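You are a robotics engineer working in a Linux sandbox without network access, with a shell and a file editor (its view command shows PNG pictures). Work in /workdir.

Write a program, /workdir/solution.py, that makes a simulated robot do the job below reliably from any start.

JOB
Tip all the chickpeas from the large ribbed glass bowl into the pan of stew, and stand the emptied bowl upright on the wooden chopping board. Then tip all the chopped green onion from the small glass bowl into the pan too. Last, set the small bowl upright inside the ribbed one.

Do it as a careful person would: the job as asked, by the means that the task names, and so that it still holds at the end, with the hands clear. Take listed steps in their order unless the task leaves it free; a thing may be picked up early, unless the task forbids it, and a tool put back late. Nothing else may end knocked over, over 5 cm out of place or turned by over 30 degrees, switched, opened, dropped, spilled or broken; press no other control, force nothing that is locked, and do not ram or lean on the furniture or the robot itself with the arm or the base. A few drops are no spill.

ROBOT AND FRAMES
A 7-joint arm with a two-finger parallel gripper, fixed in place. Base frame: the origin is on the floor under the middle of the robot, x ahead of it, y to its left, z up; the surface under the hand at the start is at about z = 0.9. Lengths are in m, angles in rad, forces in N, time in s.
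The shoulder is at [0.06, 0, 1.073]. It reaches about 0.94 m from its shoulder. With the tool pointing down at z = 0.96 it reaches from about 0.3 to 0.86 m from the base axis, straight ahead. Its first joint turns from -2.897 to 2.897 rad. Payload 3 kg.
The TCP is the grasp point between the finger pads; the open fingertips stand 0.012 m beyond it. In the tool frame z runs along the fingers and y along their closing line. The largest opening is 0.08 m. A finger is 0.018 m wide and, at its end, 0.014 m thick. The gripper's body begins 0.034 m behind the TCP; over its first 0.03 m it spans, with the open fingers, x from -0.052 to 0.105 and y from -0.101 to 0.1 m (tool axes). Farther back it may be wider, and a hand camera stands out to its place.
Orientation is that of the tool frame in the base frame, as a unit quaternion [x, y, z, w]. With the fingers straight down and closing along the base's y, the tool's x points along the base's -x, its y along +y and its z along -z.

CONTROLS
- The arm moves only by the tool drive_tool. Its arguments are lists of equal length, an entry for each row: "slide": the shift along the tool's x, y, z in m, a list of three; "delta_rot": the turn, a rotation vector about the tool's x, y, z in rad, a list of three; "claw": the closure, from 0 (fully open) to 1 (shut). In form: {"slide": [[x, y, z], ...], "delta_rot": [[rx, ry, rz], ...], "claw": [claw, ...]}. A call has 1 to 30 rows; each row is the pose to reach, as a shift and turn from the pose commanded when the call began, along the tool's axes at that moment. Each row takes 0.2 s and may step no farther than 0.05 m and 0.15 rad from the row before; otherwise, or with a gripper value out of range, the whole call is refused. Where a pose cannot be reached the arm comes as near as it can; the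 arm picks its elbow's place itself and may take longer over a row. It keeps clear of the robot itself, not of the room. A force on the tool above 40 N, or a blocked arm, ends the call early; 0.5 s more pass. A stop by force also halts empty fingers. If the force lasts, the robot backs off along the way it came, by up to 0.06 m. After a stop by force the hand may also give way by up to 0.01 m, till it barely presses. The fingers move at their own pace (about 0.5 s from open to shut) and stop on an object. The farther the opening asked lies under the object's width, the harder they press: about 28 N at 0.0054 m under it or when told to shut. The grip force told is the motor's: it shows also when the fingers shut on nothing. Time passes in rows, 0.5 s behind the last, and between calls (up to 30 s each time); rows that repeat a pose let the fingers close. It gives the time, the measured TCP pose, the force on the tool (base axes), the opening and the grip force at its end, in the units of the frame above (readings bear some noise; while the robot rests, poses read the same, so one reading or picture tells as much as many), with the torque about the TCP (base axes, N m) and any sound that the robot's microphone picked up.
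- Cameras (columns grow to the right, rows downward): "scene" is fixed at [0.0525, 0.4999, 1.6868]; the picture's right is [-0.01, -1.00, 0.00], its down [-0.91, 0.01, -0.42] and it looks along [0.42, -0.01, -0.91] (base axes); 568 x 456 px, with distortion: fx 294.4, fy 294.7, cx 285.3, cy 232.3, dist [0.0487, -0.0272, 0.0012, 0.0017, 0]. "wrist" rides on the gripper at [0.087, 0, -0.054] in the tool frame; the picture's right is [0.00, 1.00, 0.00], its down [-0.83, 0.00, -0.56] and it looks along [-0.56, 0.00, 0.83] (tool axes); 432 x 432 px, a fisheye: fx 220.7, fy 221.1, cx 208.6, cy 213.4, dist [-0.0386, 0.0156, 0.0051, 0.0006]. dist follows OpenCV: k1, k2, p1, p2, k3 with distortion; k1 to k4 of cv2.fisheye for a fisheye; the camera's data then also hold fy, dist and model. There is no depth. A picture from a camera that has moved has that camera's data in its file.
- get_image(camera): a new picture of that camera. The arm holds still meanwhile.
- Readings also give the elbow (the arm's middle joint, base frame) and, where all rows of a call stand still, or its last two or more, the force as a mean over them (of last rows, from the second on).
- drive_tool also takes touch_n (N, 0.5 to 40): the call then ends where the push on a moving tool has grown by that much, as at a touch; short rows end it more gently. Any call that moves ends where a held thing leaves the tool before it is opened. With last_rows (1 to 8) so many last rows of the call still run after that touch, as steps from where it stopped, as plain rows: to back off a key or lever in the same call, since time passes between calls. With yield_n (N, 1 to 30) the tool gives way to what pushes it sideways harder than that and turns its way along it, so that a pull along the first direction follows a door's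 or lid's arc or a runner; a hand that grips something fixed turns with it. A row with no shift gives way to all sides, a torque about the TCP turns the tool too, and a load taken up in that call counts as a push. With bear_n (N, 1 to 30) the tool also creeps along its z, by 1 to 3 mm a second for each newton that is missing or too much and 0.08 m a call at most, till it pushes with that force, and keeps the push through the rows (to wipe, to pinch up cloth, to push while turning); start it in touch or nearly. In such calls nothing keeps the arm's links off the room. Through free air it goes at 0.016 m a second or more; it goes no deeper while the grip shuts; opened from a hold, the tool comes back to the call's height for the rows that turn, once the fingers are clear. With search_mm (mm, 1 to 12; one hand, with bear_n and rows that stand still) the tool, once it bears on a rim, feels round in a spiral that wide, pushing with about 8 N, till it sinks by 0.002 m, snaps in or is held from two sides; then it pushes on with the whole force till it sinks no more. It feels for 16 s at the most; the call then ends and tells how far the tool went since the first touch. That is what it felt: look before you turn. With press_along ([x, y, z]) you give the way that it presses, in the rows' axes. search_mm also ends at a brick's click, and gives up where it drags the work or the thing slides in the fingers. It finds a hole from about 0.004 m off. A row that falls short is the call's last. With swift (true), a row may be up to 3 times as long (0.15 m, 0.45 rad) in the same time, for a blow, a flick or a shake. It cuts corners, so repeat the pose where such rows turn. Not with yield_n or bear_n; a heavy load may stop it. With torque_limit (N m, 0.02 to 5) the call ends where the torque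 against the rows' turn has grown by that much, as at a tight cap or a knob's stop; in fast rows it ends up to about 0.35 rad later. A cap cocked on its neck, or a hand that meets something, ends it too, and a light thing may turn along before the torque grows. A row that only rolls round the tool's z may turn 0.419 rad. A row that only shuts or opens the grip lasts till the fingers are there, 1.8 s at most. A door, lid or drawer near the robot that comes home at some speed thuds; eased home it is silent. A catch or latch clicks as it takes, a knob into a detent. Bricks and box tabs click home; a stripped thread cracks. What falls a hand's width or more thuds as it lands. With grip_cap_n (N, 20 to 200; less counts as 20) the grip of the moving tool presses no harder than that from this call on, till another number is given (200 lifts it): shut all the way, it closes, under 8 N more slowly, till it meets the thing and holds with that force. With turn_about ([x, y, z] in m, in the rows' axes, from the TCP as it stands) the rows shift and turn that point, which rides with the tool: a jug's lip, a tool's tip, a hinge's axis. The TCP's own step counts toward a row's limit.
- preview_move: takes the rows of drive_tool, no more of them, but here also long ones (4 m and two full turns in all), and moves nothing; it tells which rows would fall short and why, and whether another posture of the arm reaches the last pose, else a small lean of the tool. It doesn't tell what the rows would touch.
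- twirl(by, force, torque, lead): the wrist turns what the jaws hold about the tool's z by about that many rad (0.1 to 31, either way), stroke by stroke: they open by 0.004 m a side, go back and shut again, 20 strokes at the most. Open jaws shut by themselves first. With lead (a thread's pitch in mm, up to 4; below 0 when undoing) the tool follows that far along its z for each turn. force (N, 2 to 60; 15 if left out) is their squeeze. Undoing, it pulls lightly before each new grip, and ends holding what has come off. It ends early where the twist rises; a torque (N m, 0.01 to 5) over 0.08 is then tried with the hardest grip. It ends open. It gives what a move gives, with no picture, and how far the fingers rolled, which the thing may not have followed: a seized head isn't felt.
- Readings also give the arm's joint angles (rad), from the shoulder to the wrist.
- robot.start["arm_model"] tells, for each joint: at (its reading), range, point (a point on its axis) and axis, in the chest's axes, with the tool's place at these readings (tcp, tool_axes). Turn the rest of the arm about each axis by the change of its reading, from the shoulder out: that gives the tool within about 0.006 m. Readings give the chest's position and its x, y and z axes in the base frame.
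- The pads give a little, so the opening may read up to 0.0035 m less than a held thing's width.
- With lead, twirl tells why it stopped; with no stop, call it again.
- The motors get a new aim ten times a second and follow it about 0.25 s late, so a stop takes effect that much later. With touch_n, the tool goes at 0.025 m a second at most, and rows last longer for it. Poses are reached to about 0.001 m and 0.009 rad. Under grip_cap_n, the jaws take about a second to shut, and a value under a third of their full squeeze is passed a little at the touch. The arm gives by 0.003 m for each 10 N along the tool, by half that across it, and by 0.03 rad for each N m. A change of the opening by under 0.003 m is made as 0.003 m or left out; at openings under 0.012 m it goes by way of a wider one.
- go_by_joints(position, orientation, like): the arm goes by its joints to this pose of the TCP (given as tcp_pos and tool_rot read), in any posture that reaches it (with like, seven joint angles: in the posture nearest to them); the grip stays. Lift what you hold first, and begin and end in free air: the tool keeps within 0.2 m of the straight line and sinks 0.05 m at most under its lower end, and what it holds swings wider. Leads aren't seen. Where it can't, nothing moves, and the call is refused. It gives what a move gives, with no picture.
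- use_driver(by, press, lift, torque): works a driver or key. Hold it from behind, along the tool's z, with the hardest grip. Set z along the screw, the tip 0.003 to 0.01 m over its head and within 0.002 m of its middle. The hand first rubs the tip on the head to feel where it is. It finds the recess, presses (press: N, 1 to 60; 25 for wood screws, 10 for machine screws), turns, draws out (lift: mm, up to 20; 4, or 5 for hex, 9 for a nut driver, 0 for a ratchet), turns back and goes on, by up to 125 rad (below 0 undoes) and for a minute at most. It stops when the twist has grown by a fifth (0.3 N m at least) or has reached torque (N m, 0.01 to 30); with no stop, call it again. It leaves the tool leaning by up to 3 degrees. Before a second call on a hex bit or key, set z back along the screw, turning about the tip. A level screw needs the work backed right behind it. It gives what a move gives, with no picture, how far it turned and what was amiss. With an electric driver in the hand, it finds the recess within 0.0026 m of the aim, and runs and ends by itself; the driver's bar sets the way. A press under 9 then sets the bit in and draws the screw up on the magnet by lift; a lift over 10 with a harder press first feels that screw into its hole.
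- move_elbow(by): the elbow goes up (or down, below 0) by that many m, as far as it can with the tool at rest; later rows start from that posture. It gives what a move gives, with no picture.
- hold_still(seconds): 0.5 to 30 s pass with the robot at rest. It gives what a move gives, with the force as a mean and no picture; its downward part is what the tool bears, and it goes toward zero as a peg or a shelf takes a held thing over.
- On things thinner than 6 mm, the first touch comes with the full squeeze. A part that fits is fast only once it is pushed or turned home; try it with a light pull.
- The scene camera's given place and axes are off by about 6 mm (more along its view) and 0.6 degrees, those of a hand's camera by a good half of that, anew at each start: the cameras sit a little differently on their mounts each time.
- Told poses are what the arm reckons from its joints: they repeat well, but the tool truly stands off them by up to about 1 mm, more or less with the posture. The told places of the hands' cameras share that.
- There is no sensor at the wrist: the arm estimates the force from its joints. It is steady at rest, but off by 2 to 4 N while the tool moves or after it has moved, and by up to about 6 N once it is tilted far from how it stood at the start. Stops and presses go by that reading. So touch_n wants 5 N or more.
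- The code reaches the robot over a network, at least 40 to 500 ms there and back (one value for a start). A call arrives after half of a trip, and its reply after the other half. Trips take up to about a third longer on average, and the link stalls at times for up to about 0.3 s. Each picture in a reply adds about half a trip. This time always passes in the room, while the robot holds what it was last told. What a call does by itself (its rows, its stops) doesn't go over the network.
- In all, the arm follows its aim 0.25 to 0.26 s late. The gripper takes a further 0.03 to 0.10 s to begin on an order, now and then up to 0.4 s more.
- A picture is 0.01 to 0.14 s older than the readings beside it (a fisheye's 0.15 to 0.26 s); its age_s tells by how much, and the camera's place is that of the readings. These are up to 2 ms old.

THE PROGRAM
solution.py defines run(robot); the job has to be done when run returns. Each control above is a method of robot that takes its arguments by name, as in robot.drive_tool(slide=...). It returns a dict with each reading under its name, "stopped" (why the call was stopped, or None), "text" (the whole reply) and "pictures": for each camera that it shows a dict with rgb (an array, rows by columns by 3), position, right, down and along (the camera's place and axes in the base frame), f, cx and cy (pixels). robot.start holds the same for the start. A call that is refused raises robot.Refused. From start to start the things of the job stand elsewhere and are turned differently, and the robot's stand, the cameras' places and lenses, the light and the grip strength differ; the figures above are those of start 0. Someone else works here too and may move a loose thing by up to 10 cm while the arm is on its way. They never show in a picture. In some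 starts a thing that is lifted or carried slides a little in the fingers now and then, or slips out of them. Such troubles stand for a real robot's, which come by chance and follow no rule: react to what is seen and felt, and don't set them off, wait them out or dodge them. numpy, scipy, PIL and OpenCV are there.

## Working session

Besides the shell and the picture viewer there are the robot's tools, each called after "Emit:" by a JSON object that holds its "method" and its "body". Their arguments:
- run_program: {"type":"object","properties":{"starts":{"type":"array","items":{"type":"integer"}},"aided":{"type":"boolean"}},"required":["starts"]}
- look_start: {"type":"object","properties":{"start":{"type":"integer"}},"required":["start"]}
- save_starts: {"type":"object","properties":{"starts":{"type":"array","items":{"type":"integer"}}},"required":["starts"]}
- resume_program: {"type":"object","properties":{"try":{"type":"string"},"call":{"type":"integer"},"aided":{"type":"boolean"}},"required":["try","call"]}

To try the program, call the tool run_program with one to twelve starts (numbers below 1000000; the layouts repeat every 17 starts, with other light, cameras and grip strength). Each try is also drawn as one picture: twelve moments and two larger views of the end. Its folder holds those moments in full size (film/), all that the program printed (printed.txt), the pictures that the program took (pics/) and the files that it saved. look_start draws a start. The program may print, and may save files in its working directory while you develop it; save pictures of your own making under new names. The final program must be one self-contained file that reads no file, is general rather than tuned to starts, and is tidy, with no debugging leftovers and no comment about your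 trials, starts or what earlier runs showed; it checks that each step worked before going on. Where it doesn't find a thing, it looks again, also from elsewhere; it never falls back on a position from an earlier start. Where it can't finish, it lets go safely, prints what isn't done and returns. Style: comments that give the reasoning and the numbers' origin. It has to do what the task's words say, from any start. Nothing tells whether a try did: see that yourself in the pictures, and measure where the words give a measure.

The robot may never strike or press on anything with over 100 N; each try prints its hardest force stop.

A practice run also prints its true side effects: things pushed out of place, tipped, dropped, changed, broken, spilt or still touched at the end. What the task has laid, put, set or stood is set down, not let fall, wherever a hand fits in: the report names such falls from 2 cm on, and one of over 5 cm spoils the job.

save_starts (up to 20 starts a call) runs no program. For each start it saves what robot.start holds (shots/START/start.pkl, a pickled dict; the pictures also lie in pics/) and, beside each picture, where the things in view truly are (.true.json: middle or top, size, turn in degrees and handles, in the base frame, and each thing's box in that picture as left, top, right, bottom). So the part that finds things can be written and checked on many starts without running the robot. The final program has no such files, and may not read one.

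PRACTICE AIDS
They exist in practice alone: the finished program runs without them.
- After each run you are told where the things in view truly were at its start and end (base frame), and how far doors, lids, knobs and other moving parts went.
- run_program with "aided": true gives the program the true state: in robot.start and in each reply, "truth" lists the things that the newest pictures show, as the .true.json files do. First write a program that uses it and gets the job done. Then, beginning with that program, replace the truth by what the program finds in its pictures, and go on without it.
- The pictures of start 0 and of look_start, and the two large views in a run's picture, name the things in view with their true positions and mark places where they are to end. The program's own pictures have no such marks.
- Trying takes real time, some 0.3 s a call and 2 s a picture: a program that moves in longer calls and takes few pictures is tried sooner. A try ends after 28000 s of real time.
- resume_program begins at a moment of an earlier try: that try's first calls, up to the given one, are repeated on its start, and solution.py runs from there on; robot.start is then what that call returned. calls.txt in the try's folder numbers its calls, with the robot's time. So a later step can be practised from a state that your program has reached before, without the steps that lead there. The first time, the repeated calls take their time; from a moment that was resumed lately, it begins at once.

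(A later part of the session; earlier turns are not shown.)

```bash
cd /workdir && sed -n 420,820p solution.py
```

```text
def raised(pose, height):
    return pose[0] + height * UP, pose[1]


def drawn_in(pose, reach):
    """The pose moved towards the shoulder's axis till it is no further than `reach` from it."""
    p, R = pose
    outward = (p - SHOULDER_XY) * [1, 1, 0]
    return p - outward * np.maximum(1 - reach / np.linalg.norm(outward, axis=-1, keepdims=True), 0), R


def lift_off(hold, grasp):
    """Back on the foot's edge, then up; the rest of the lean comes as the hand gains room for it."""
    standing, leaning = hold.rolled(grasp, ON_BOARD), hold.rolled(grasp)
    clear, lifted = raised(leaning, 0.025), drawn_in(raised(leaning, LIFT), 0.8)  # the arm's reach at that height
    return straight(grasp, standing, 2) + straight(standing, clear, 2) + straight(clear, lifted)


def plan_grasp(arm, room, bowl, centre, pan):
    """The hold and the tool's pose for the pinch, chosen with the pour that has to follow in mind.
    The outer finger had better stay out of the herbs, and the bowl goes without its lean back only
    where there is no good way with it."""
    options, paths, costs = [], [], []
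    for hand, lean_back in zip(*combinations((1, -1), (LEAN_BACK, 0.0))):
        hold = Hold(bowl, hand, lean_back)
        grasp = hold.tool_pose(centre, about_z(SIDES))
        above = backed_off(grasp, STAND_OFF)
        path = sweep(arm.pose, above) + straight(above, grasp) + lift_off(hold, grasp)
        cost, q = path_cost(arm, room, path)
        fingertip = grasp[0] + apply(grasp[1], [0, hand * (bowl.gap / 2 + 0.014), 0.012])  # the outer one
        cost += 5 * (cell_values(room.near_top, fingertip) > fingertip[:, 2]) + 20 * (lean_back < LEAN_BACK)
        best = np.argmin(cost)
        costs += list(cost + pour_options(arm, room, hold, pan, path[best].end, q[best])[1].min())
        paths += [path[k] for k in range(len(SIDES))]
        options += [(hold, pose) for pose in zip(*grasp)]
    return options[cheapest(arm, paths, costs, f"take and tip the {bowl.name}")]


def plan_set_down(arm, room, hold, foot_centres, attitudes, leaning):
    """The carry to above the cheapest of these bowl poses, and that pose's rim centre and attitude.
    It lands with the share `leaning` of its lean back, and is rolled into that pose."""
    rim_centres = foot_centres + hold.bowl.height * attitudes[..., 2]
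    down = hold.tool_pose(rim_centres, attitudes)
    landing = hold.rolled(down, leaning)
    carries = sweep(arm.pose, raised(landing, LIFT))
    paths = carries + straight(raised(landing, LIFT), landing) + straight(landing, down, 2)
    best = cheapest(arm, paths, path_cost(arm, room, paths)[0], f"set the {hold.bowl.name} down")
    return carries[best], rim_centres[best], attitudes[best]


CAMERA_IN_TOOL = np.array([0.087, 0.0, -0.054])
CAMERA_PITCH = np.arctan2(0.56, 0.83)
LOOK_HEIGHT = 0.2  # about 1 mm a pixel, with a bowl that was moved by 0.1 m still in view


def plan_look(arm, room, target, load=None, turned_from=None):
    """A path that puts the hand camera straight above the target, where a glass rim shows best.
    With `turned_from`, the tool ends well turned from that orientation."""
    yaw, pitch, roll = combinations(SIDES, np.radians([12, 22, 32]), np.radians([-22, -11, 0, 11, 22]))
    R = about_z(yaw) @ turn(np.outer(roll, [1, 0, 0])) @ DOWN @ turn(np.outer(CAMERA_PITCH - pitch, [0, 1, 0]))
    paths = sweep(arm.pose, (target + LOOK_HEIGHT * UP - R @ CAMERA_IN_TOOL, R))
    cost = path_cost(arm, room, paths, load=load)[0] + 3 * (pitch - np.radians(15)) ** 2 + 3 * roll ** 2
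    if turned_from is not None:
        cost += 4 * np.maximum(R[:, :, 1] @ turned_from[:, 1] + 0.5, 0)
    return paths[cheapest(arm, paths, cost, "look from above")]


def azimuth_of(point):
    return float(np.arctan2(point[1], point[0] - SHOULDER_XY[0]))


# ---------------------------------------------------------------- moving

SURVEY_Z = 1.36      # over the tallest things by more than go_by_joints may sink
SURVEY_REACH = 0.42  # from here the hand camera spans the counter's whole depth


def claw_for(opening):
    return 1 - opening / 0.08


class Arm:
    """The robot's controls, with poses in the base frame."""

    def __init__(self, robot):
        self.robot, self.reading = robot, robot.start
        self.kinematics = Kinematics(robot.start)
        self.claw = 0.0

    @property
    def pose(self):
        return np.array(self.reading["tcp_pos"]), Rotation.from_quat(self.reading["tool_rot"]).as_matrix()

    @property
    def joints(self):
        return np.array(self.reading["joint angles"])

    def rows(self, path):
        p, R = self.pose
        turns = turn_vector(R.T @ path.R)
        for k in range(1, len(turns)):  # past half a turn, keep going the same way round
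            if turns[k] @ turns[k - 1] < -np.pi:
                turns[k] *= 1 - 2 * np.pi / np.linalg.norm(turns[k])
        return dict(slide=((path.p - p) @ R).tolist(), delta_rot=turns.tolist(), claw=[self.claw] * len(turns))

    def can_follow(self, path):
        return "would fall short" not in self.robot.preview_move(**self.rows(path))["text"]

    def paced(self, path, step, swing):
        """The path in rows of at most `step` m and `swing` rad, eased at both ends."""
        p, R = self.pose
        p, R = np.vstack([p, path.p]), np.concatenate([R[None], path.R])
        turns = turn_vector(transposed(R[:-1]) @ R[1:])
        lengths = np.maximum(np.linalg.norm(np.diff(p, axis=0), axis=1) / step, np.linalg.norm(turns, axis=1) / swing)
        marks = np.concatenate([[0], np.cumsum(lengths + 1e-6)])
        count = int(np.ceil(marks[-1])) + 2
        speeds = np.minimum(np.minimum(np.arange(count), np.arange(count)[::-1]) + 1, 3) / 3
        at = np.interp(np.cumsum(speeds) / speeds.sum() * marks[-1], marks, np.arange(len(marks)))
        k = np.minimum(at.astype(int), len(turns) - 1)
        part = (at - k)[:, None]
        return Path(p[k] + part * (p[k + 1] - p[k]), R[k] @ turn(part * turns[k]))

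    def command(self, control, **arguments):
        """Tells whether the call was answered.  One that was not may still have moved the arm."""
        try:
            self.reading = control(**arguments)
        except self.robot.Refused:
            self.wait()
            return False
        return True

    def go(self, path, step=0.035, swing=0.11, **options):
        """Drive along a path.  Tells whether the tool got to its end."""
        rows = self.paced(path, step, swing)
        for first in range(0, len(rows.p), 30):
            part = rows[first:first + 30]
            self.command(self.robot.drive_tool, **self.rows(part), **options)
            (p, R), (goal_p, goal_R) = self.pose, part.end
            # Poses are reached to 0.001 m and 0.009 rad; several times that means it has fallen short.
            short = distance(p, goal_p) > 0.008 or np.linalg.norm(turn_vector(R.T @ goal_R)) > 0.05
            if self.reading["stopped"] or short:
                return False
        return True

    def go_straight(self, goal, *pace, **options):
        return self.go(straight(self.pose, goal), *pace, **options)

    def go_to_survey(self, azimuth):
        """Fingers down over the counter's near side, elbow up, joints mid-range.  Tells whether it got there."""
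        below = SURVEY_Z - self.pose[0][2]
        if below > 0.02:  # up first, as far as the posture allows
            self.go_straight(drawn_in(raised(self.pose, below), SURVEY_REACH))
        answered = self.command(self.robot.go_by_joints,
                                position=(SHOULDER_XY + SURVEY_REACH * heading(azimuth) + SURVEY_Z * UP).tolist(),
                                orientation=Rotation.from_matrix(about_z(azimuth) @ DOWN).as_quat().tolist(),
                                like=[azimuth, -0.25, 0.0, 1.6, 0.0, 1.8, 0.0])
        return answered and not self.reading["stopped"]

    def set_opening(self, opening):
        """A row that only moves the grip lasts till the fingers are there."""
        self.claw = claw_for(opening)
        for _ in range(3):
            if self.command(self.robot.drive_tool, slide=[[0, 0, 0]], delta_rot=[[0, 0, 0]], claw=[self.claw]):
                return

    def wait(self, seconds=0.5):
        self.reading = self.robot.hold_still(seconds=seconds)


# ---------------------------------------------------------------- seeing

class View:
    """One picture with its camera.  For the hand camera it also knows what the hand hides, and takes
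    `shift`, the error of the camera's given place in the tool's frame."""

    def __init__(self, picture, white=None, tool_pose=None, opening=0.08, shift=np.zeros(3)):
        self.lens, self.tool_pose, self.opening = picture, tool_pose, opening
        self.axes = np.array([picture["right"], picture["down"], picture["along"]])
        self.position = np.array(picture["position"]) + (0 if tool_pose is None else tool_pose[1] @ shift)
        self.log = np.log(picture["rgb"].astype(np.float32) + 8)  # the offset tames the grain in the dark
        self.covered = np.zeros(self.log.shape[:2], np.uint8)
        self.white = self.counter_colour() if white is None else white

    def counter_colour(self):
        """The brightest third or so of what lies round the robot is the white counter."""
        log, seen = self.sample(level_grid(COUNTER_Z))
        log = log[seen & disc((0, 0), 1.1) & (log.max(-1) < np.log(258))]
        if not len(log):
            return self.log.mean((0, 1))
        return np.median(log[log.min(-1) >= np.percentile(log.min(-1), 70)], 0)

    def pixels(self, points):
        """Columns and rows of base-frame points, and whether they can be seen."""
        lens, k = self.lens, self.lens["dist"]
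        x, y, z = np.moveaxis((points - self.position) @ self.axes.T, -1, 0)
        off_axis = np.arctan2(np.hypot(x, y), z)
        if lens.get("model") == "fisheye":
            t2 = off_axis ** 2
            scale = off_axis * (1 + t2 * (k[0] + t2 * (k[1] + t2 * (k[2] + t2 * k[3])))) / (np.hypot(x, y) + 1e-9)
            u, v, seen = x * scale, y * scale, off_axis < 1.02  # the picture's circle ends soon after
        else:
            x, y = x / np.maximum(z, 1e-3), y / np.maximum(z, 1e-3)
            r2 = np.minimum(x * x + y * y, 4)
            scale = 1 + r2 * (k[0] + r2 * (k[1] + r2 * k[4]))
            u = x * scale + 2 * k[2] * x * y + k[3] * (r2 + 2 * x * x)
            v = y * scale + 2 * k[3] * x * y + k[2] * (r2 + 2 * y * y)
            seen = off_axis < 0.9
        u, v = lens["f"] * u + lens["cx"], lens.get("fy", lens["f"]) * v + lens["cy"]
        rows, columns = self.log.shape[:2]
        seen &= (u > 1) & (u < columns - 2) & (v > 1) & (v < rows - 2)
        if self.tool_pose is not None:
            seen &= ~self.behind_hand(points)
        return u.astype(np.float32), v.astype(np.float32), seen

    def behind_hand(self, points):
        p, R = self.tool_pose
        eye, ray = (self.position - p) @ R, (points - self.position) @ R
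        body = -ray[..., 0] * 0.020 > ray[..., 2] * 0.045
        # Where the line of sight meets the fingers' near faces; they widen towards the body.
        part = (0.009 - eye[0]) / np.minimum(ray[..., 0], -1e-6)
        y, z = np.abs(eye[1] + part * ray[..., 1]) - self.opening / 2, eye[2] + part * ray[..., 2]
        return body | ((part < 1) & (z < 0.017) & (y > -0.007) & (y < 0.021 + np.maximum(-z, 0)))

    def outline_of(self, tool_points):
        """The part of the picture that these points of the tool's frame span."""
        p, R = self.tool_pose
        u, v, _ = self.pixels(p + tool_points @ R.T)
        hull = cv2.convexHull(np.column_stack([u, v]).astype(np.int32))
        return cv2.fillConvexPoly(np.zeros_like(self.covered), hull, 1)

    def sample(self, points):
        """Log colours at a two-dimensional array of points, and which of them are seen."""
        u, v, seen = self.pixels(points)
        seen &= cv2.remap(self.covered, u, v, cv2.INTER_NEAREST) == 0
        return cv2.remap(self.log, u, v, cv2.INTER_LINEAR), seen

    def matches(self, log, colour):
        log = log - self.white
        (red_low, red_high), (yellow_low, yellow_high) = colour
        red, yellow = log[..., 0] - log[..., 1], log[..., 1] - log[..., 2]
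        return (red > red_low) & (red < red_high) & (yellow > yellow_low) & (yellow < yellow_high)

    def shows(self, points, colour):
        log, seen = self.sample(points)
        return seen & self.matches(log, colour)


def level_grid(z):
    return np.dstack([GRID_XY, np.full(GRID_XY.shape[:2], z)])


def level_square(centre, half, cell):
    steps = np.arange(-round(half / cell), round(half / cell) + 1) * cell
    return centre + np.stack(np.broadcast_arrays(steps[:, None], steps[None, :], 0.0), -1)


def correlated(image, kernel):
    return cv2.filter2D(image.astype(np.float32), -1, kernel.astype(np.float32), borderType=cv2.BORDER_CONSTANT)


def disc_mean(image, radius):
    kernel = cv2.getStructuringElement(cv2.MORPH_ELLIPSE, (2 * radius + 1,) * 2)
    return correlated(image, kernel / kernel.sum())


def peak(scores):
    return np.unravel_index(np.argmax(scores), scores.shape)


def edge_field(log):
    """Edge directions as complex numbers at twice their angle, so that light-to-dark counts like
    dark-to-light: glass shows either.  The length nears 1 from a contrast of 3 % a cell on."""
    slope = ndimage.gaussian_filter(log, (1, 1, 0), (1, 0, 0)) + 1j * ndimage.gaussian_filter(log, (1, 1, 0), (0, 1, 0))
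    direction, strength = (ndimage.gaussian_filter(x.mean(-1), 1) for x in (slope ** 2, np.abs(slope) ** 2))
    return direction / (strength + 0.03 ** 2)


@dataclass
class Ring:
    centre: np.ndarray
    scale: float  # apparent size over true size
    score: float  # 1 if edges follow all of it; wood grain and herbs reach about 0.35


RING_SCALES = np.linspace(0.92, 1.08, 11)  # the camera's height is uncertain by up to 15 mm in 200


def ring_scores(view, points, radius, width):
    """For each scale and each point of a level square, how well edges follow a ring round it."""
    cell = points[1, 0, 0] - points[0, 0, 0]
    log, seen = view.sample(points)
    seen = ndimage.binary_erosion(seen, iterations=3)
    field, scores = edge_field(log) * seen, []
    half = int((RING_SCALES[-1] * radius + 3 * width) / cell)
    offset = cell * np.add.outer(np.arange(-half, half + 1), 1j * np.arange(-half, half + 1))
    for scale in RING_SCALES:
        band = np.exp(-0.5 * ((np.abs(offset) - scale * radius) / width) ** 2)
        band /= band.sum()
        kernel = band * np.exp(2j * np.angle(offset))
        total = correlated(field.real, kernel.real) + correlated(field.imag, kernel.imag)
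        scores.append(total / np.maximum(correlated(seen, band), 0.7))  # up to 30 % may be hidden at no cost
    return np.stack(scores)


def find_ring(view, guess, radius, width, reach, cell=0.001):
    """The best ring within `reach` of the guess, at the guess's height."""
    points = level_square(guess, reach + 1.15 * radius, cell)
    scores = ring_scores(view, points, radius, width) * (distance(points, guess) <= reach)
    near_best = distance(points, points[peak(scores.max(0))]) < 8 * cell
    weights = np.maximum(scores - 0.9 * scores.max(), 0) * near_best + 1e-15
    weights /= weights.sum()
    return Ring(np.tensordot(weights.sum(0), points, 2), float(weights.sum((1, 2)) @ RING_SCALES), float(scores.max()))


def mount_error(sightings):
    """The hand camera's remaining shift and the rim's true centre, from views of one rim with the
    tool turned between them.  Each ring's apparent size gives its distance from the camera."""
    rows, values = [0.1 * np.eye(3, 5)], [np.zeros(3)]  # a light pull to zero for what the views leave open
    for view, ring in sightings:
        rows.append(np.hstack([-view.tool_pose[1], np.eye(3, 2)]))
        values.append(view.position + (ring.centre - view.position) / ring.scale - ring.centre[2] * UP)
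    solution = np.linalg.lstsq(np.vstack(rows), np.concatenate(values), rcond=None)[0]
    return solution[:3], at_height(solution[3:], sightings[0][1].centre[2])


def board_cells(view):
    """The hull of the largest patch of wood."""
    labels, count = ndimage.label(ndimage.binary_opening(view.shows(level_grid(BOARD_Z), WOOD), np.ones((3, 3))))
    hull = np.zeros(labels.shape, np.uint8)
    if count:
        patch = labels == 1 + np.argmax(np.bincount(labels.ravel())[1:])
        cv2.fillConvexPoly(hull, cv2.convexHull(cv2.findNonZero(patch.astype(np.uint8))), 1)
    return hull > 0


def glimpse_board(view):
    """The middle of the board's seen part, and that part's share of the whole."""
    cells = board_cells(view)
    if not cells.any():
        return None, 0
    return at_height(GRID_XY[cells].mean(0), BOARD_Z), cells.sum() * CELL ** 2 / np.prod(BOARD_SIZE)


def find_stew(view):
    """The pan's middle by the disc that the stew fills, and the share of that disc which shows it."""
    log, seen = view.sample(level_grid(STEW_Z))
    stew = seen & view.matches(log, STEW)
    out = distance(level_square(np.zeros(3), 0.2, CELL), 0)
    inside = out <= STEW_RADIUS
    # Stew round the disc speaks strongly against it; a gap in it (gloss, chickpeas) only a little.
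    score = correlated(stew, inside - 3.0 * (~inside & (out < 0.2))) - 0.3 * correlated(seen & ~stew, inside)
    return at_height(GRID_XY[peak(score)], PAN_RIM_Z), score.max() / inside.sum()


def glimpse_pan(view):
    """The pan's middle and how well its rim shows; under 0.5, only how much stew was seen."""
    centre, share = find_stew(view)
    rim = find_ring(view, centre, PAN_RADIUS - 0.002, 0.002, 0.07, cell=0.002)
    return (rim.centre, rim.score) if share > 0.2 and rim.score > 0.5 else (centre, share / 2)


def handle_direction(view, pan):
    """Where a brown bar that differs from both its sides runs out from the pan, or None."""
    angles, out = np.radians(np.arange(0, 360, 2)), np.arange(0.19, 0.30, 0.005)[:, None]
    line = pan + out * heading(angles)[:, None] + (0.1 * out - 0.004) * UP  # the handle rises by 1 in 10
    across = heading(angles + np.pi / 2)[:, None]
    middle, left, right = (view.sample(line + side * across)[0] for side in (0, 0.024, -0.024))
    contrast = np.minimum(np.abs(middle - left).mean(-1), np.abs(middle - right).mean(-1))
    bar = view.shows(line, HANDLE) & (middle[..., 1] < view.white[1] - 0.35) & (contrast > 0.2)
    share = ndimage.uniform_filter1d(bar.mean(1), 3, mode="wrap")
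    return angles[np.argmax(share)] if share.max() > 0.4 else None


def bowl_guesses(view, bowl, board):
    """Places that cover the board, the likeliest first: by the rim's ring and the food's colour."""
    cell = 0.002
    points = level_square(at_height(GRID_XY[board].mean(0), BOARD_Z + bowl.height), 0.5, cell)
    food = disc_mean(view.shows(points - bowl.food_depth * UP, bowl.food), round(0.5 * bowl.radius / cell))
    score = 2 * ring_scores(view, points, bowl.ring[0], cell).max(0) + food
    left = cell_values(ndimage.binary_erosion(board, iterations=3), points)
    guesses = []
    while left.any():
        guesses.append(points[left][np.argmax(score[left])])
        left &= distance(points, guesses[-1]) > 0.14
    return guesses


CIRCLE_POINTS = 48


def circle_matches(view, candidates):
    """For a slanting view: how well each candidate's circles lie on edges, 1 at best."""
    u, v, seen = view.pixels(candidates.reshape(len(candidates), -1, CIRCLE_POINTS, 3))
    along = np.roll(v + 1j * u, -1, -1) - np.roll(v + 1j * u, 1, -1)
    edges = ndimage.map_coordinates(edge_field(view.log), [v, u], order=1)
    return (-(edges * np.exp(-2j * np.angle(along))).real * seen).sum((1, 2)) / np.maximum(seen.sum((1, 2)), 1)


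def seen_offset(view, bowl, rim_centre):
    """How far from this place a standing bowl shows, up to 0.02 m, and how well it matches."""
```

```bash
cd /workdir && sed -n 820,1198p solution.py
```

```text
    """How far from this place a standing bowl shows, up to 0.02 m, and how well it matches."""
    offsets = level_square(np.zeros(3), 0.02, 0.002).reshape(-1, 1, 3)
    match = circle_matches(view, rim_centre + rings(bowl.lines, CIRCLE_POINTS) + offsets)
    return np.linalg.norm(offsets[np.argmax(match)]), match.max()


def seen_drift(view, hold):
    """The held bowl's drift and how well it matches.  Slide and turn look much alike from the hand,
    so a turn that the jaws don't tell of has to earn its place: 5 degrees cost 0.1 of the match."""
    expected = np.array([hold.first_drift[0] - hold.hand * hold.sag(view.opening), *hold.drift[1:]])
    changes = np.column_stack(combinations(np.radians(np.arange(-7, 8)), np.radians(np.arange(-8, 9, 2)),
                                           np.arange(-12, 24) / 1000))
    p, R = view.tool_pose
    match = circle_matches(view, p + hold.drifted(rings(hold.bowl.lines, CIRCLE_POINTS), expected + changes) @ R.T)
    best = np.argmax(match - 0.1 * ((changes[:, :2] / np.radians(5)) ** 2).sum(1))
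    return expected + changes[best], match[best]


def chickpeas_left(view, rim_centre):
    """Whether their colour fills 60 square mm of the standing bowl's floor, less than one chickpea does."""
    points = level_square(at_height(rim_centre, NEST_Z + 0.008), 0.04, 0.001)
    found = ndimage.binary_opening(view.shows(points, CHICKPEAS), np.ones((5, 5)))
    return found.sum() > 60


def onion_left(hold, *views):
    """Whether its colour shows at one place of the held bowl in all views; what lies behind the glass moves."""
    floor = hold.in_tool(hold.bowl.outline[2:], 24)
    found = np.all([view.matches(view.log, ONION) & (view.outline_of(floor) > 0) for view in views], 0)
    return ndimage.binary_opening(found, np.ones((4, 4))).sum() > 60


# ---------------------------------------------------------------- the job

TRIES = 8              # of each step, with new grips and second pours counted in
SHUT_EMPTY = 0.0018    # either bowl's wall keeps the jaws 0.003 m or more apart
SHUT_ON_MORE = 0.009   # wider than either wall: food or leaves are pinched too
SEARCH_REACH = 0.13    # a thing may be moved by 0.1 m
EASY_REACH = 0.82      # further from the shoulder, the hand has few ways to look into a bowl or nest one
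NEST_TILT = np.radians(15)  # held level, the small bowl would bring the hand 13 mm into the ribbed rim


class Cook:
    """The steps of the job, and what has been seen of the room.  A step that meets trouble raises it,
    and is taken up again from what is then in the fingers and in view."""

    def __init__(self, robot):
        self.robot, self.arm = robot, Arm(robot)
        pictures = robot.start["pictures"]
        self.overviews = [View(pictures["scene"]), View(pictures["wrist"], tool_pose=self.arm.pose)]
        self.white, self.shift = None, np.zeros(3)
        self.surveyed = False
        self.board = self.herbs = self.pan = self.long_handle = self.loop_handle = None
        self.blocked = np.zeros(GRID_XY.shape[:2], bool)  # where a bowl would not go down
        self.guesses, self.places = {}, {}
        self.hold = None
        self.tipped = {RIBBED: None, SMALL: None}  # the view that followed each bowl's pour
        self.pours, self.new_grips = {RIBBED: 0, SMALL: 0}, {RIBBED: 0, SMALL: 0}

    # Looking

    def look(self):
        """A picture from the hand at rest: it is up to 0.26 s older than the pose that comes with it."""
        self.arm.wait(0.5)
        self.check_fingers()
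        picture = self.robot.get_image(camera="wrist")["pictures"]["wrist"]
        view = View(picture, self.white, self.arm.pose, self.arm.reading["opening"], self.shift)
        if self.hold:
            drift, match = seen_drift(view, self.hold)
            self.hold.in_sight = match > 0.35
            if self.hold.in_sight:
                self.hold.drift = drift
            view.covered = view.outline_of(self.hold.in_tool(self.hold.bowl.outline, 24))
        return view

    def search(self, glimpse, enough, what):
        """A view from high up that shows a thing well: from where it was glimpsed, else from all round."""
        hints = sorted((glimpse(view) for view in self.overviews[-4:]), key=lambda hint: -hint[1])
        hints = [azimuth_of(place) for place, quality in hints if quality > 0.1]
        round_about = [azimuth_of(self.arm.pose[0]), 0.0, 0.8, 1.6, -0.8, -1.6]
        tried = []
        while hints or round_about:
            azimuth = float(np.clip((hints or round_about).pop(0), -1.6, 1.6))  # beyond stands the camera pole
            if any(abs(azimuth - other) < 0.15 for other in tried):
                continue
            tried.append(azimuth)
            if not self.arm.go_to_survey(azimuth):
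                continue
            self.white = None
            view = self.look()
            self.white = view.white
            self.overviews.append(view)
            place, quality = glimpse(view)
            if quality > enough:
                return view, place
            if quality > 0.1:
                hints.insert(0, azimuth_of(place))
        raise Trouble(f"the {what} is not to be seen")

    def survey(self):
        view, self.pan = self.search(glimpse_pan, 0.7, "pan")
        direction = handle_direction(view, self.pan)
        view, _ = self.search(glimpse_board, 0.8, "chopping board")
        self.board = board_cells(view)
        self.herbs = ndimage.binary_closing(view.shows(level_grid(0.94), HERBS), np.ones((3, 3))) & self.board
        if direction is None:  # then it may point anywhere but over the board, where it would have shown
            self.long_handle = disc(self.pan, 0.40) & ~self.board & ~disc(self.pan, PAN_RADIUS)
            self.loop_handle = disc(self.pan, 0.22)
        else:
            line = self.pan + np.arange(0.15, 0.38, 0.01)[:, None] * heading(direction)
            self.long_handle = np.any([disc(point, 0.025) for point in line], 0)
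            self.loop_handle = disc(self.pan - 0.17 * heading(direction), 0.05)
        for bowl in (RIBBED, SMALL):
            self.guesses[bowl] = bowl_guesses(view, bowl, self.board)
            self.places.setdefault(bowl, self.guesses[bowl][0])
        self.surveyed = True

    def room(self, *ignored):
        top = np.full(GRID_XY.shape[:2], COUNTER_Z + 0.01, np.float32)
        top[self.board] = BOARD_Z + 0.005
        top[self.herbs] = HERBS_Z
        top[self.loop_handle] = PAN_RIM_Z + 0.01
        top[disc(self.pan, PAN_RADIUS)] = PAN_RIM_Z
        top[self.long_handle] = HANDLE_Z
        for bowl, place in self.places.items():
            if bowl not in ignored and not (self.hold and self.hold.bowl is bowl):
                top[disc(place, bowl.radius)] = place[2]
        top[disc((0, 0), 0.2)] = 0.8  # the robot's own stand
        return Room(top, self.board | disc(self.pan, 0.19))

    def sight(self, bowl, guess, turned_from=None):
        """A view from straight above the bowl's rim with its ring, or None if no rim is near the guess.
        From there a rim scores about 0.8, and 0.45 or more from the side."""
        for _ in range(3):
            self.move(plan_look(self.arm, self.room(), guess, self.hold and self.hold.load, turned_from))
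            view = self.look()
            ring = find_ring(view, guess, *bowl.ring, SEARCH_REACH)
            if distance(ring.centre, guess) < 0.03 and ring.score > 0.55:
                return view, ring
            if ring.score < 0.4:
                return None
            guess = ring.centre
        return None

    def locate(self, bowl):
        for guess in [self.places[bowl]] + self.guesses[bowl]:
            sighting = self.sight(bowl, guess)
            if sighting:
                self.places[bowl] = sighting[1].centre
                return sighting
        raise Trouble(f"the {bowl.name} is not to be seen upright on the board")

    def measure(self, bowl):
        """The rim's centre to about 2 mm.  The camera's mount may be off by 10 mm; a second view with
        the tool turned shows that error from the other side."""
        first = self.locate(bowl)
        second = self.sight(bowl, first[1].centre, turned_from=first[0].tool_pose[1])
        if not second or distance(first[1].centre, second[1].centre) > 0.03:
            raise Trouble(f"the {bowl.name} does not stay in one place")
        error, self.places[bowl] = mount_error([first, second])
        self.shift = self.shift + error
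        return self.places[bowl]

    # Holding

    def move(self, path, *pace, **options):
        arrived = self.arm.go(path, *pace, **options)
        self.check_fingers()
        if not arrived:
            raise Trouble(f"the arm did not arrive ({self.arm.reading['stopped'] or 'it fell short'})")

    def check_fingers(self):
        if self.hold and self.arm.reading["opening"] < SHUT_EMPTY:
            bowl, self.hold = self.hold.bowl, None
            raise Trouble(f"the {bowl.name} slipped out of the fingers")

    def take(self, bowl):
        centre = self.measure(bowl)
        hold, grasp = plan_grasp(self.arm, self.room(bowl), bowl, centre, self.pan)
        self.arm.claw = claw_for(bowl.gap)
        self.move(sweep(self.arm.pose, backed_off(grasp, STAND_OFF)))
        # The fingers clear the wall by 10 mm a side, so the bowl must still be where it was measured.
        offset, match = seen_offset(self.look(), bowl, centre)
        if match < 0.38 or offset > 0.009:
            raise Trouble(f"the {bowl.name} has been moved")
        if not self.arm.go_straight(grasp, 0.005, touch_n=8):
            self.arm.go_straight(backed_off(self.arm.pose, STAND_OFF))
            raise Trouble(f"something is in the fingers' way at the {bowl.name}")
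        self.arm.set_opening(0)
        hold.first_opening = self.arm.reading["opening"]
        drift, match = seen_drift(self.look(), hold)
        if not SHUT_EMPTY < self.arm.reading["opening"] < SHUT_ON_MORE or match < 0.3 or abs(drift[2]) > 0.011:
            self.release(bowl)
            raise Trouble(f"the fingers missed the {bowl.name}'s wall")
        hold.first_drift = hold.drift = drift
        # Leaning, a bowl bears harder on the jaws: they give way unless they press with four times its weight.
        hold.lean_back *= np.interp(self.arm.reading["finger_force"] / bowl.weight, [3.7, 5.0], [0, 1])
        self.hold = hold
        lift = lift_off(hold, self.arm.pose)
        self.move(lift[:4], 0.004, 0.05)  # gently, while one wall takes up the whole weight
        self.move(lift[4:], 0.012)

    def release(self, bowl):
        self.hold = None
        self.arm.set_opening(bowl.gap)
        self.arm.go_straight(backed_off(self.arm.pose, 0.12))

    def insist_on_firm_hold(self):
        """A full bowl that has slid or sagged could fall on the way or in the pour: grip it anew.
        The slide is seen to about 2 mm; 10 degrees of sag mean that the jaws are giving way."""
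        hold, bowl = self.hold, self.hold.bowl
        firm = hold.in_sight and hold.slide < 0.0065 and hold.sag(self.arm.reading["opening"]) < np.radians(10)
        if not firm and self.new_grips[bowl] < 3:
            self.new_grips[bowl] += 1
            self.put_down()
            raise Trouble(f"the {bowl.name} slides in the fingers")

    def lower(self, pose):
        """Down till the bowl bears on something.  Tells whether that is at the height expected, or no
        further above it than the bowl can have slid and sagged in the fingers."""
        self.arm.go_straight(raised(pose, 0.012), 0.005, touch_n=5)
        for touch in (5, 9):  # the force estimate drifts by up to 4 N, so an early light touch may be false
            if self.arm.pose[0][2] > pose[0][2] + 0.006:
                self.arm.go_straight(raised(pose, -0.008), 0.0015, touch_n=touch)
        self.check_fingers()
        return self.arm.pose[0][2] < pose[0][2] + 0.45 * self.hold.bowl.radius

    def put_down(self):
        """Stand the bowl on the board: where it came from, or as near as there is room all round."""
        bowl = self.hold.bowl
        other = SMALL if bowl is RIBBED else RIBBED
        herbs = self.herbs & ~disc(self.places[bowl], bowl.radius + CELL)
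        bare = self.board & ~herbs & ~self.blocked & ~disc(self.places[other], other.radius + 0.03)
        free = GRID_XY[ndimage.distance_transform_edt(bare) * CELL > bowl.radius]
        if not len(free):
            raise Trouble("there is no room on the board")
        too_far = np.maximum(distance(free, SHOULDER_XY[:2]) - EASY_REACH, 0)
        spot = at_height(free[np.argmin(distance(free, self.places[bowl][:2]) + 2 * too_far)], BOARD_Z)
        carry, rim_centre, attitude = plan_set_down(self.arm, self.room(), self.hold, spot, about_z(SIDES), ON_BOARD)
        self.move(carry, 0.025, 0.08)
        self.places[bowl] = rim_centre
        if not self.lower(self.hold.rolled(self.hold.tool_pose(rim_centre, attitude), ON_BOARD)):
            self.blocked |= disc(spot, 0.02)
            raise Trouble(f"something lies under the {bowl.name}")
        self.arm.go_straight(self.hold.rolled(self.arm.pose, -ON_BOARD), 0.003, 0.04, touch_n=12)
        self.release(bowl)

    # The steps

    def pour(self, bowl):
        if not self.hold:
            self.take(bowl)
        self.look()
        self.insist_on_firm_hold()
        carry, tipping = plan_pour(self.arm, self.room(), self.hold, self.pan)
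        self.move(carry, 0.025, 0.08)
        pan, share = find_stew(self.look())
        self.insist_on_firm_hold()
        if share < 0.12 or distance(pan, self.pan) > 0.03:  # this view places the pan to 15 mm
            self.put_down()
            raise Trouble("the pan has been moved")
        # Nothing leaves either bowl under 45 degrees; from there on slowly, so that it drops and doesn't fly.
        whole = self.arm.go(tipping[1:5], 0.02, 0.07) and self.arm.go(tipping[5:], 0.01, 0.035)
        self.arm.wait(1.0)
        self.check_fingers()
        reached = np.argmin(np.linalg.norm(turn_vector(self.arm.pose[1].T @ tipping.R), axis=1))
        self.move(tipping[reached::-1])
        if not whole:
            raise Trouble(f"the {bowl.name} could not be tipped all the way")
        self.pours[bowl] += 1
        self.hold.lean_back = 0.0  # there is no food to keep in any more
        self.tipped[bowl] = self.look()

    def insist_on_empty(self, bowl, food_left):
        if food_left and self.pours[bowl] < 3:
            self.tipped[bowl] = None
            raise Trouble(f"food is left in the {bowl.name}")
        if food_left:
            print(f"Not done: something stays in the {bowl.name}, however it is tipped.")

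    def empty_ribbed_bowl(self):
        if not self.tipped[RIBBED]:
            self.pour(RIBBED)
        if self.hold:
            self.put_down()
        view, ring = self.locate(RIBBED)
        self.insist_on_empty(RIBBED, chickpeas_left(view, ring.centre))

    def nest(self):
        # Tilted towards the bowl, the hand stays over the ribbed rim.  The foot's far edge lands first,
        # 20 mm from the middle, and the foot then settles within 5 mm of it.
        attitudes = about_z(SIDES) @ turn([0, -NEST_TILT, 0])
        for _ in range(3):
            outer = self.places[RIBBED]
            feet = at_height(outer, NEST_Z) - 0.02 * heading(SIDES) + SMALL.outline[-1][0] * attitudes[..., 0]
            carry, rim_centre, attitude = plan_set_down(self.arm, self.room(RIBBED), self.hold, feet, attitudes, 0.0)
            self.move(carry, 0.025, 0.08)
            view = self.look()
            ring = find_ring(view, outer, *RIBBED.ring, SEARCH_REACH)
            if ring.score > 0.5 and distance(ring.centre, outer) < 0.006:
                break
            self.places[RIBBED] = ring.centre if ring.score > 0.5 else self.locate(RIBBED)[1].centre
        else:
            raise Trouble("the ribbed bowl does not stay in one place")
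        self.insist_on_empty(SMALL, onion_left(self.hold, self.tipped[SMALL], view))
        if not self.lower(self.hold.tool_pose(rim_centre, attitude)):
            raise Trouble("the small bowl does not go down into the ribbed one")
        # There is little room between the two walls, and the rim sinks off the fingers as they rise.
        self.hold = None
        self.arm.set_opening(0.013)
        self.move(straight(self.arm.pose, raised(self.arm.pose, 0.025)), 0.005)
        self.move(straight(self.arm.pose, raised(self.arm.pose, LIFT - 0.025)))

    def nested(self):
        """Whether the small rim shows as a level ring, at the right height, in the middle of the ribbed one."""
        view, outer = self.locate(RIBBED)
        inner = find_ring(view, at_height(outer.centre, NEST_Z + SMALL.height), *SMALL.ring, 0.02)
        return inner.score > 0.5

    def empty_and_nest_small_bowl(self):
        if not self.tipped[SMALL]:
            self.pour(SMALL)
        if not self.hold:
            if self.nested():
                return
            self.take(SMALL)
        self.nest()
        if not self.nested():
            raise Trouble("the small bowl is not upright in the ribbed one")

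    def back_away(self):
        """Up to carrying height, with the bowl if one is held."""
        if self.hold and self.arm.reading["opening"] < SHUT_EMPTY:
            self.hold = None
        p, R = self.arm.pose
        lowest = self.hold.bowl_pose(p, R)[0][2] - self.hold.bowl.height if self.hold else p[2] - 0.05
        if lowest < CARRY_Z - 0.01:
            self.arm.go_straight(raised((p, R), CARRY_Z - lowest), 0.015)
        if not self.hold:
            self.arm.set_opening(0.08)

    def attempt(self, step):
        for tries_left in reversed(range(TRIES)):
            try:
                if not self.surveyed:
                    self.survey()
                return step()
            except (Trouble, self.robot.Refused) as trouble:
                if not tries_left:
                    raise
                print(f"Trying again: {trouble}.")
                self.back_away()
                self.surveyed = bool(self.hold)  # with a free hand, look the room over anew

    def give_up(self):
        """Stand a held bowl on the board.  If even that fails, it is safer kept than dropped."""
        for _ in range(3):
            try:
                self.back_away()
                if self.hold:
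                    self.put_down()
            except (Trouble, self.robot.Refused):
                continue
            return


def run(robot):
    cook = Cook(robot)
    steps = [(cook.empty_ribbed_bowl, "tipping the chickpeas into the pan and standing their bowl on the board"),
             (cook.empty_and_nest_small_bowl, "tipping the onion into the pan and setting its bowl in the ribbed one")]
    for done, (step, _) in enumerate(steps):
        try:
            cook.attempt(step)
        except (Trouble, robot.Refused) as trouble:
            cook.give_up()
            print(f"Not done, as {trouble}: " + "; ".join(name for _, name in steps[done:]) + ".")
            break
    if not cook.hold:
        cook.arm.go_to_survey(float(np.clip(azimuth_of(cook.arm.pose[0]), -1.6, 1.6)))
```

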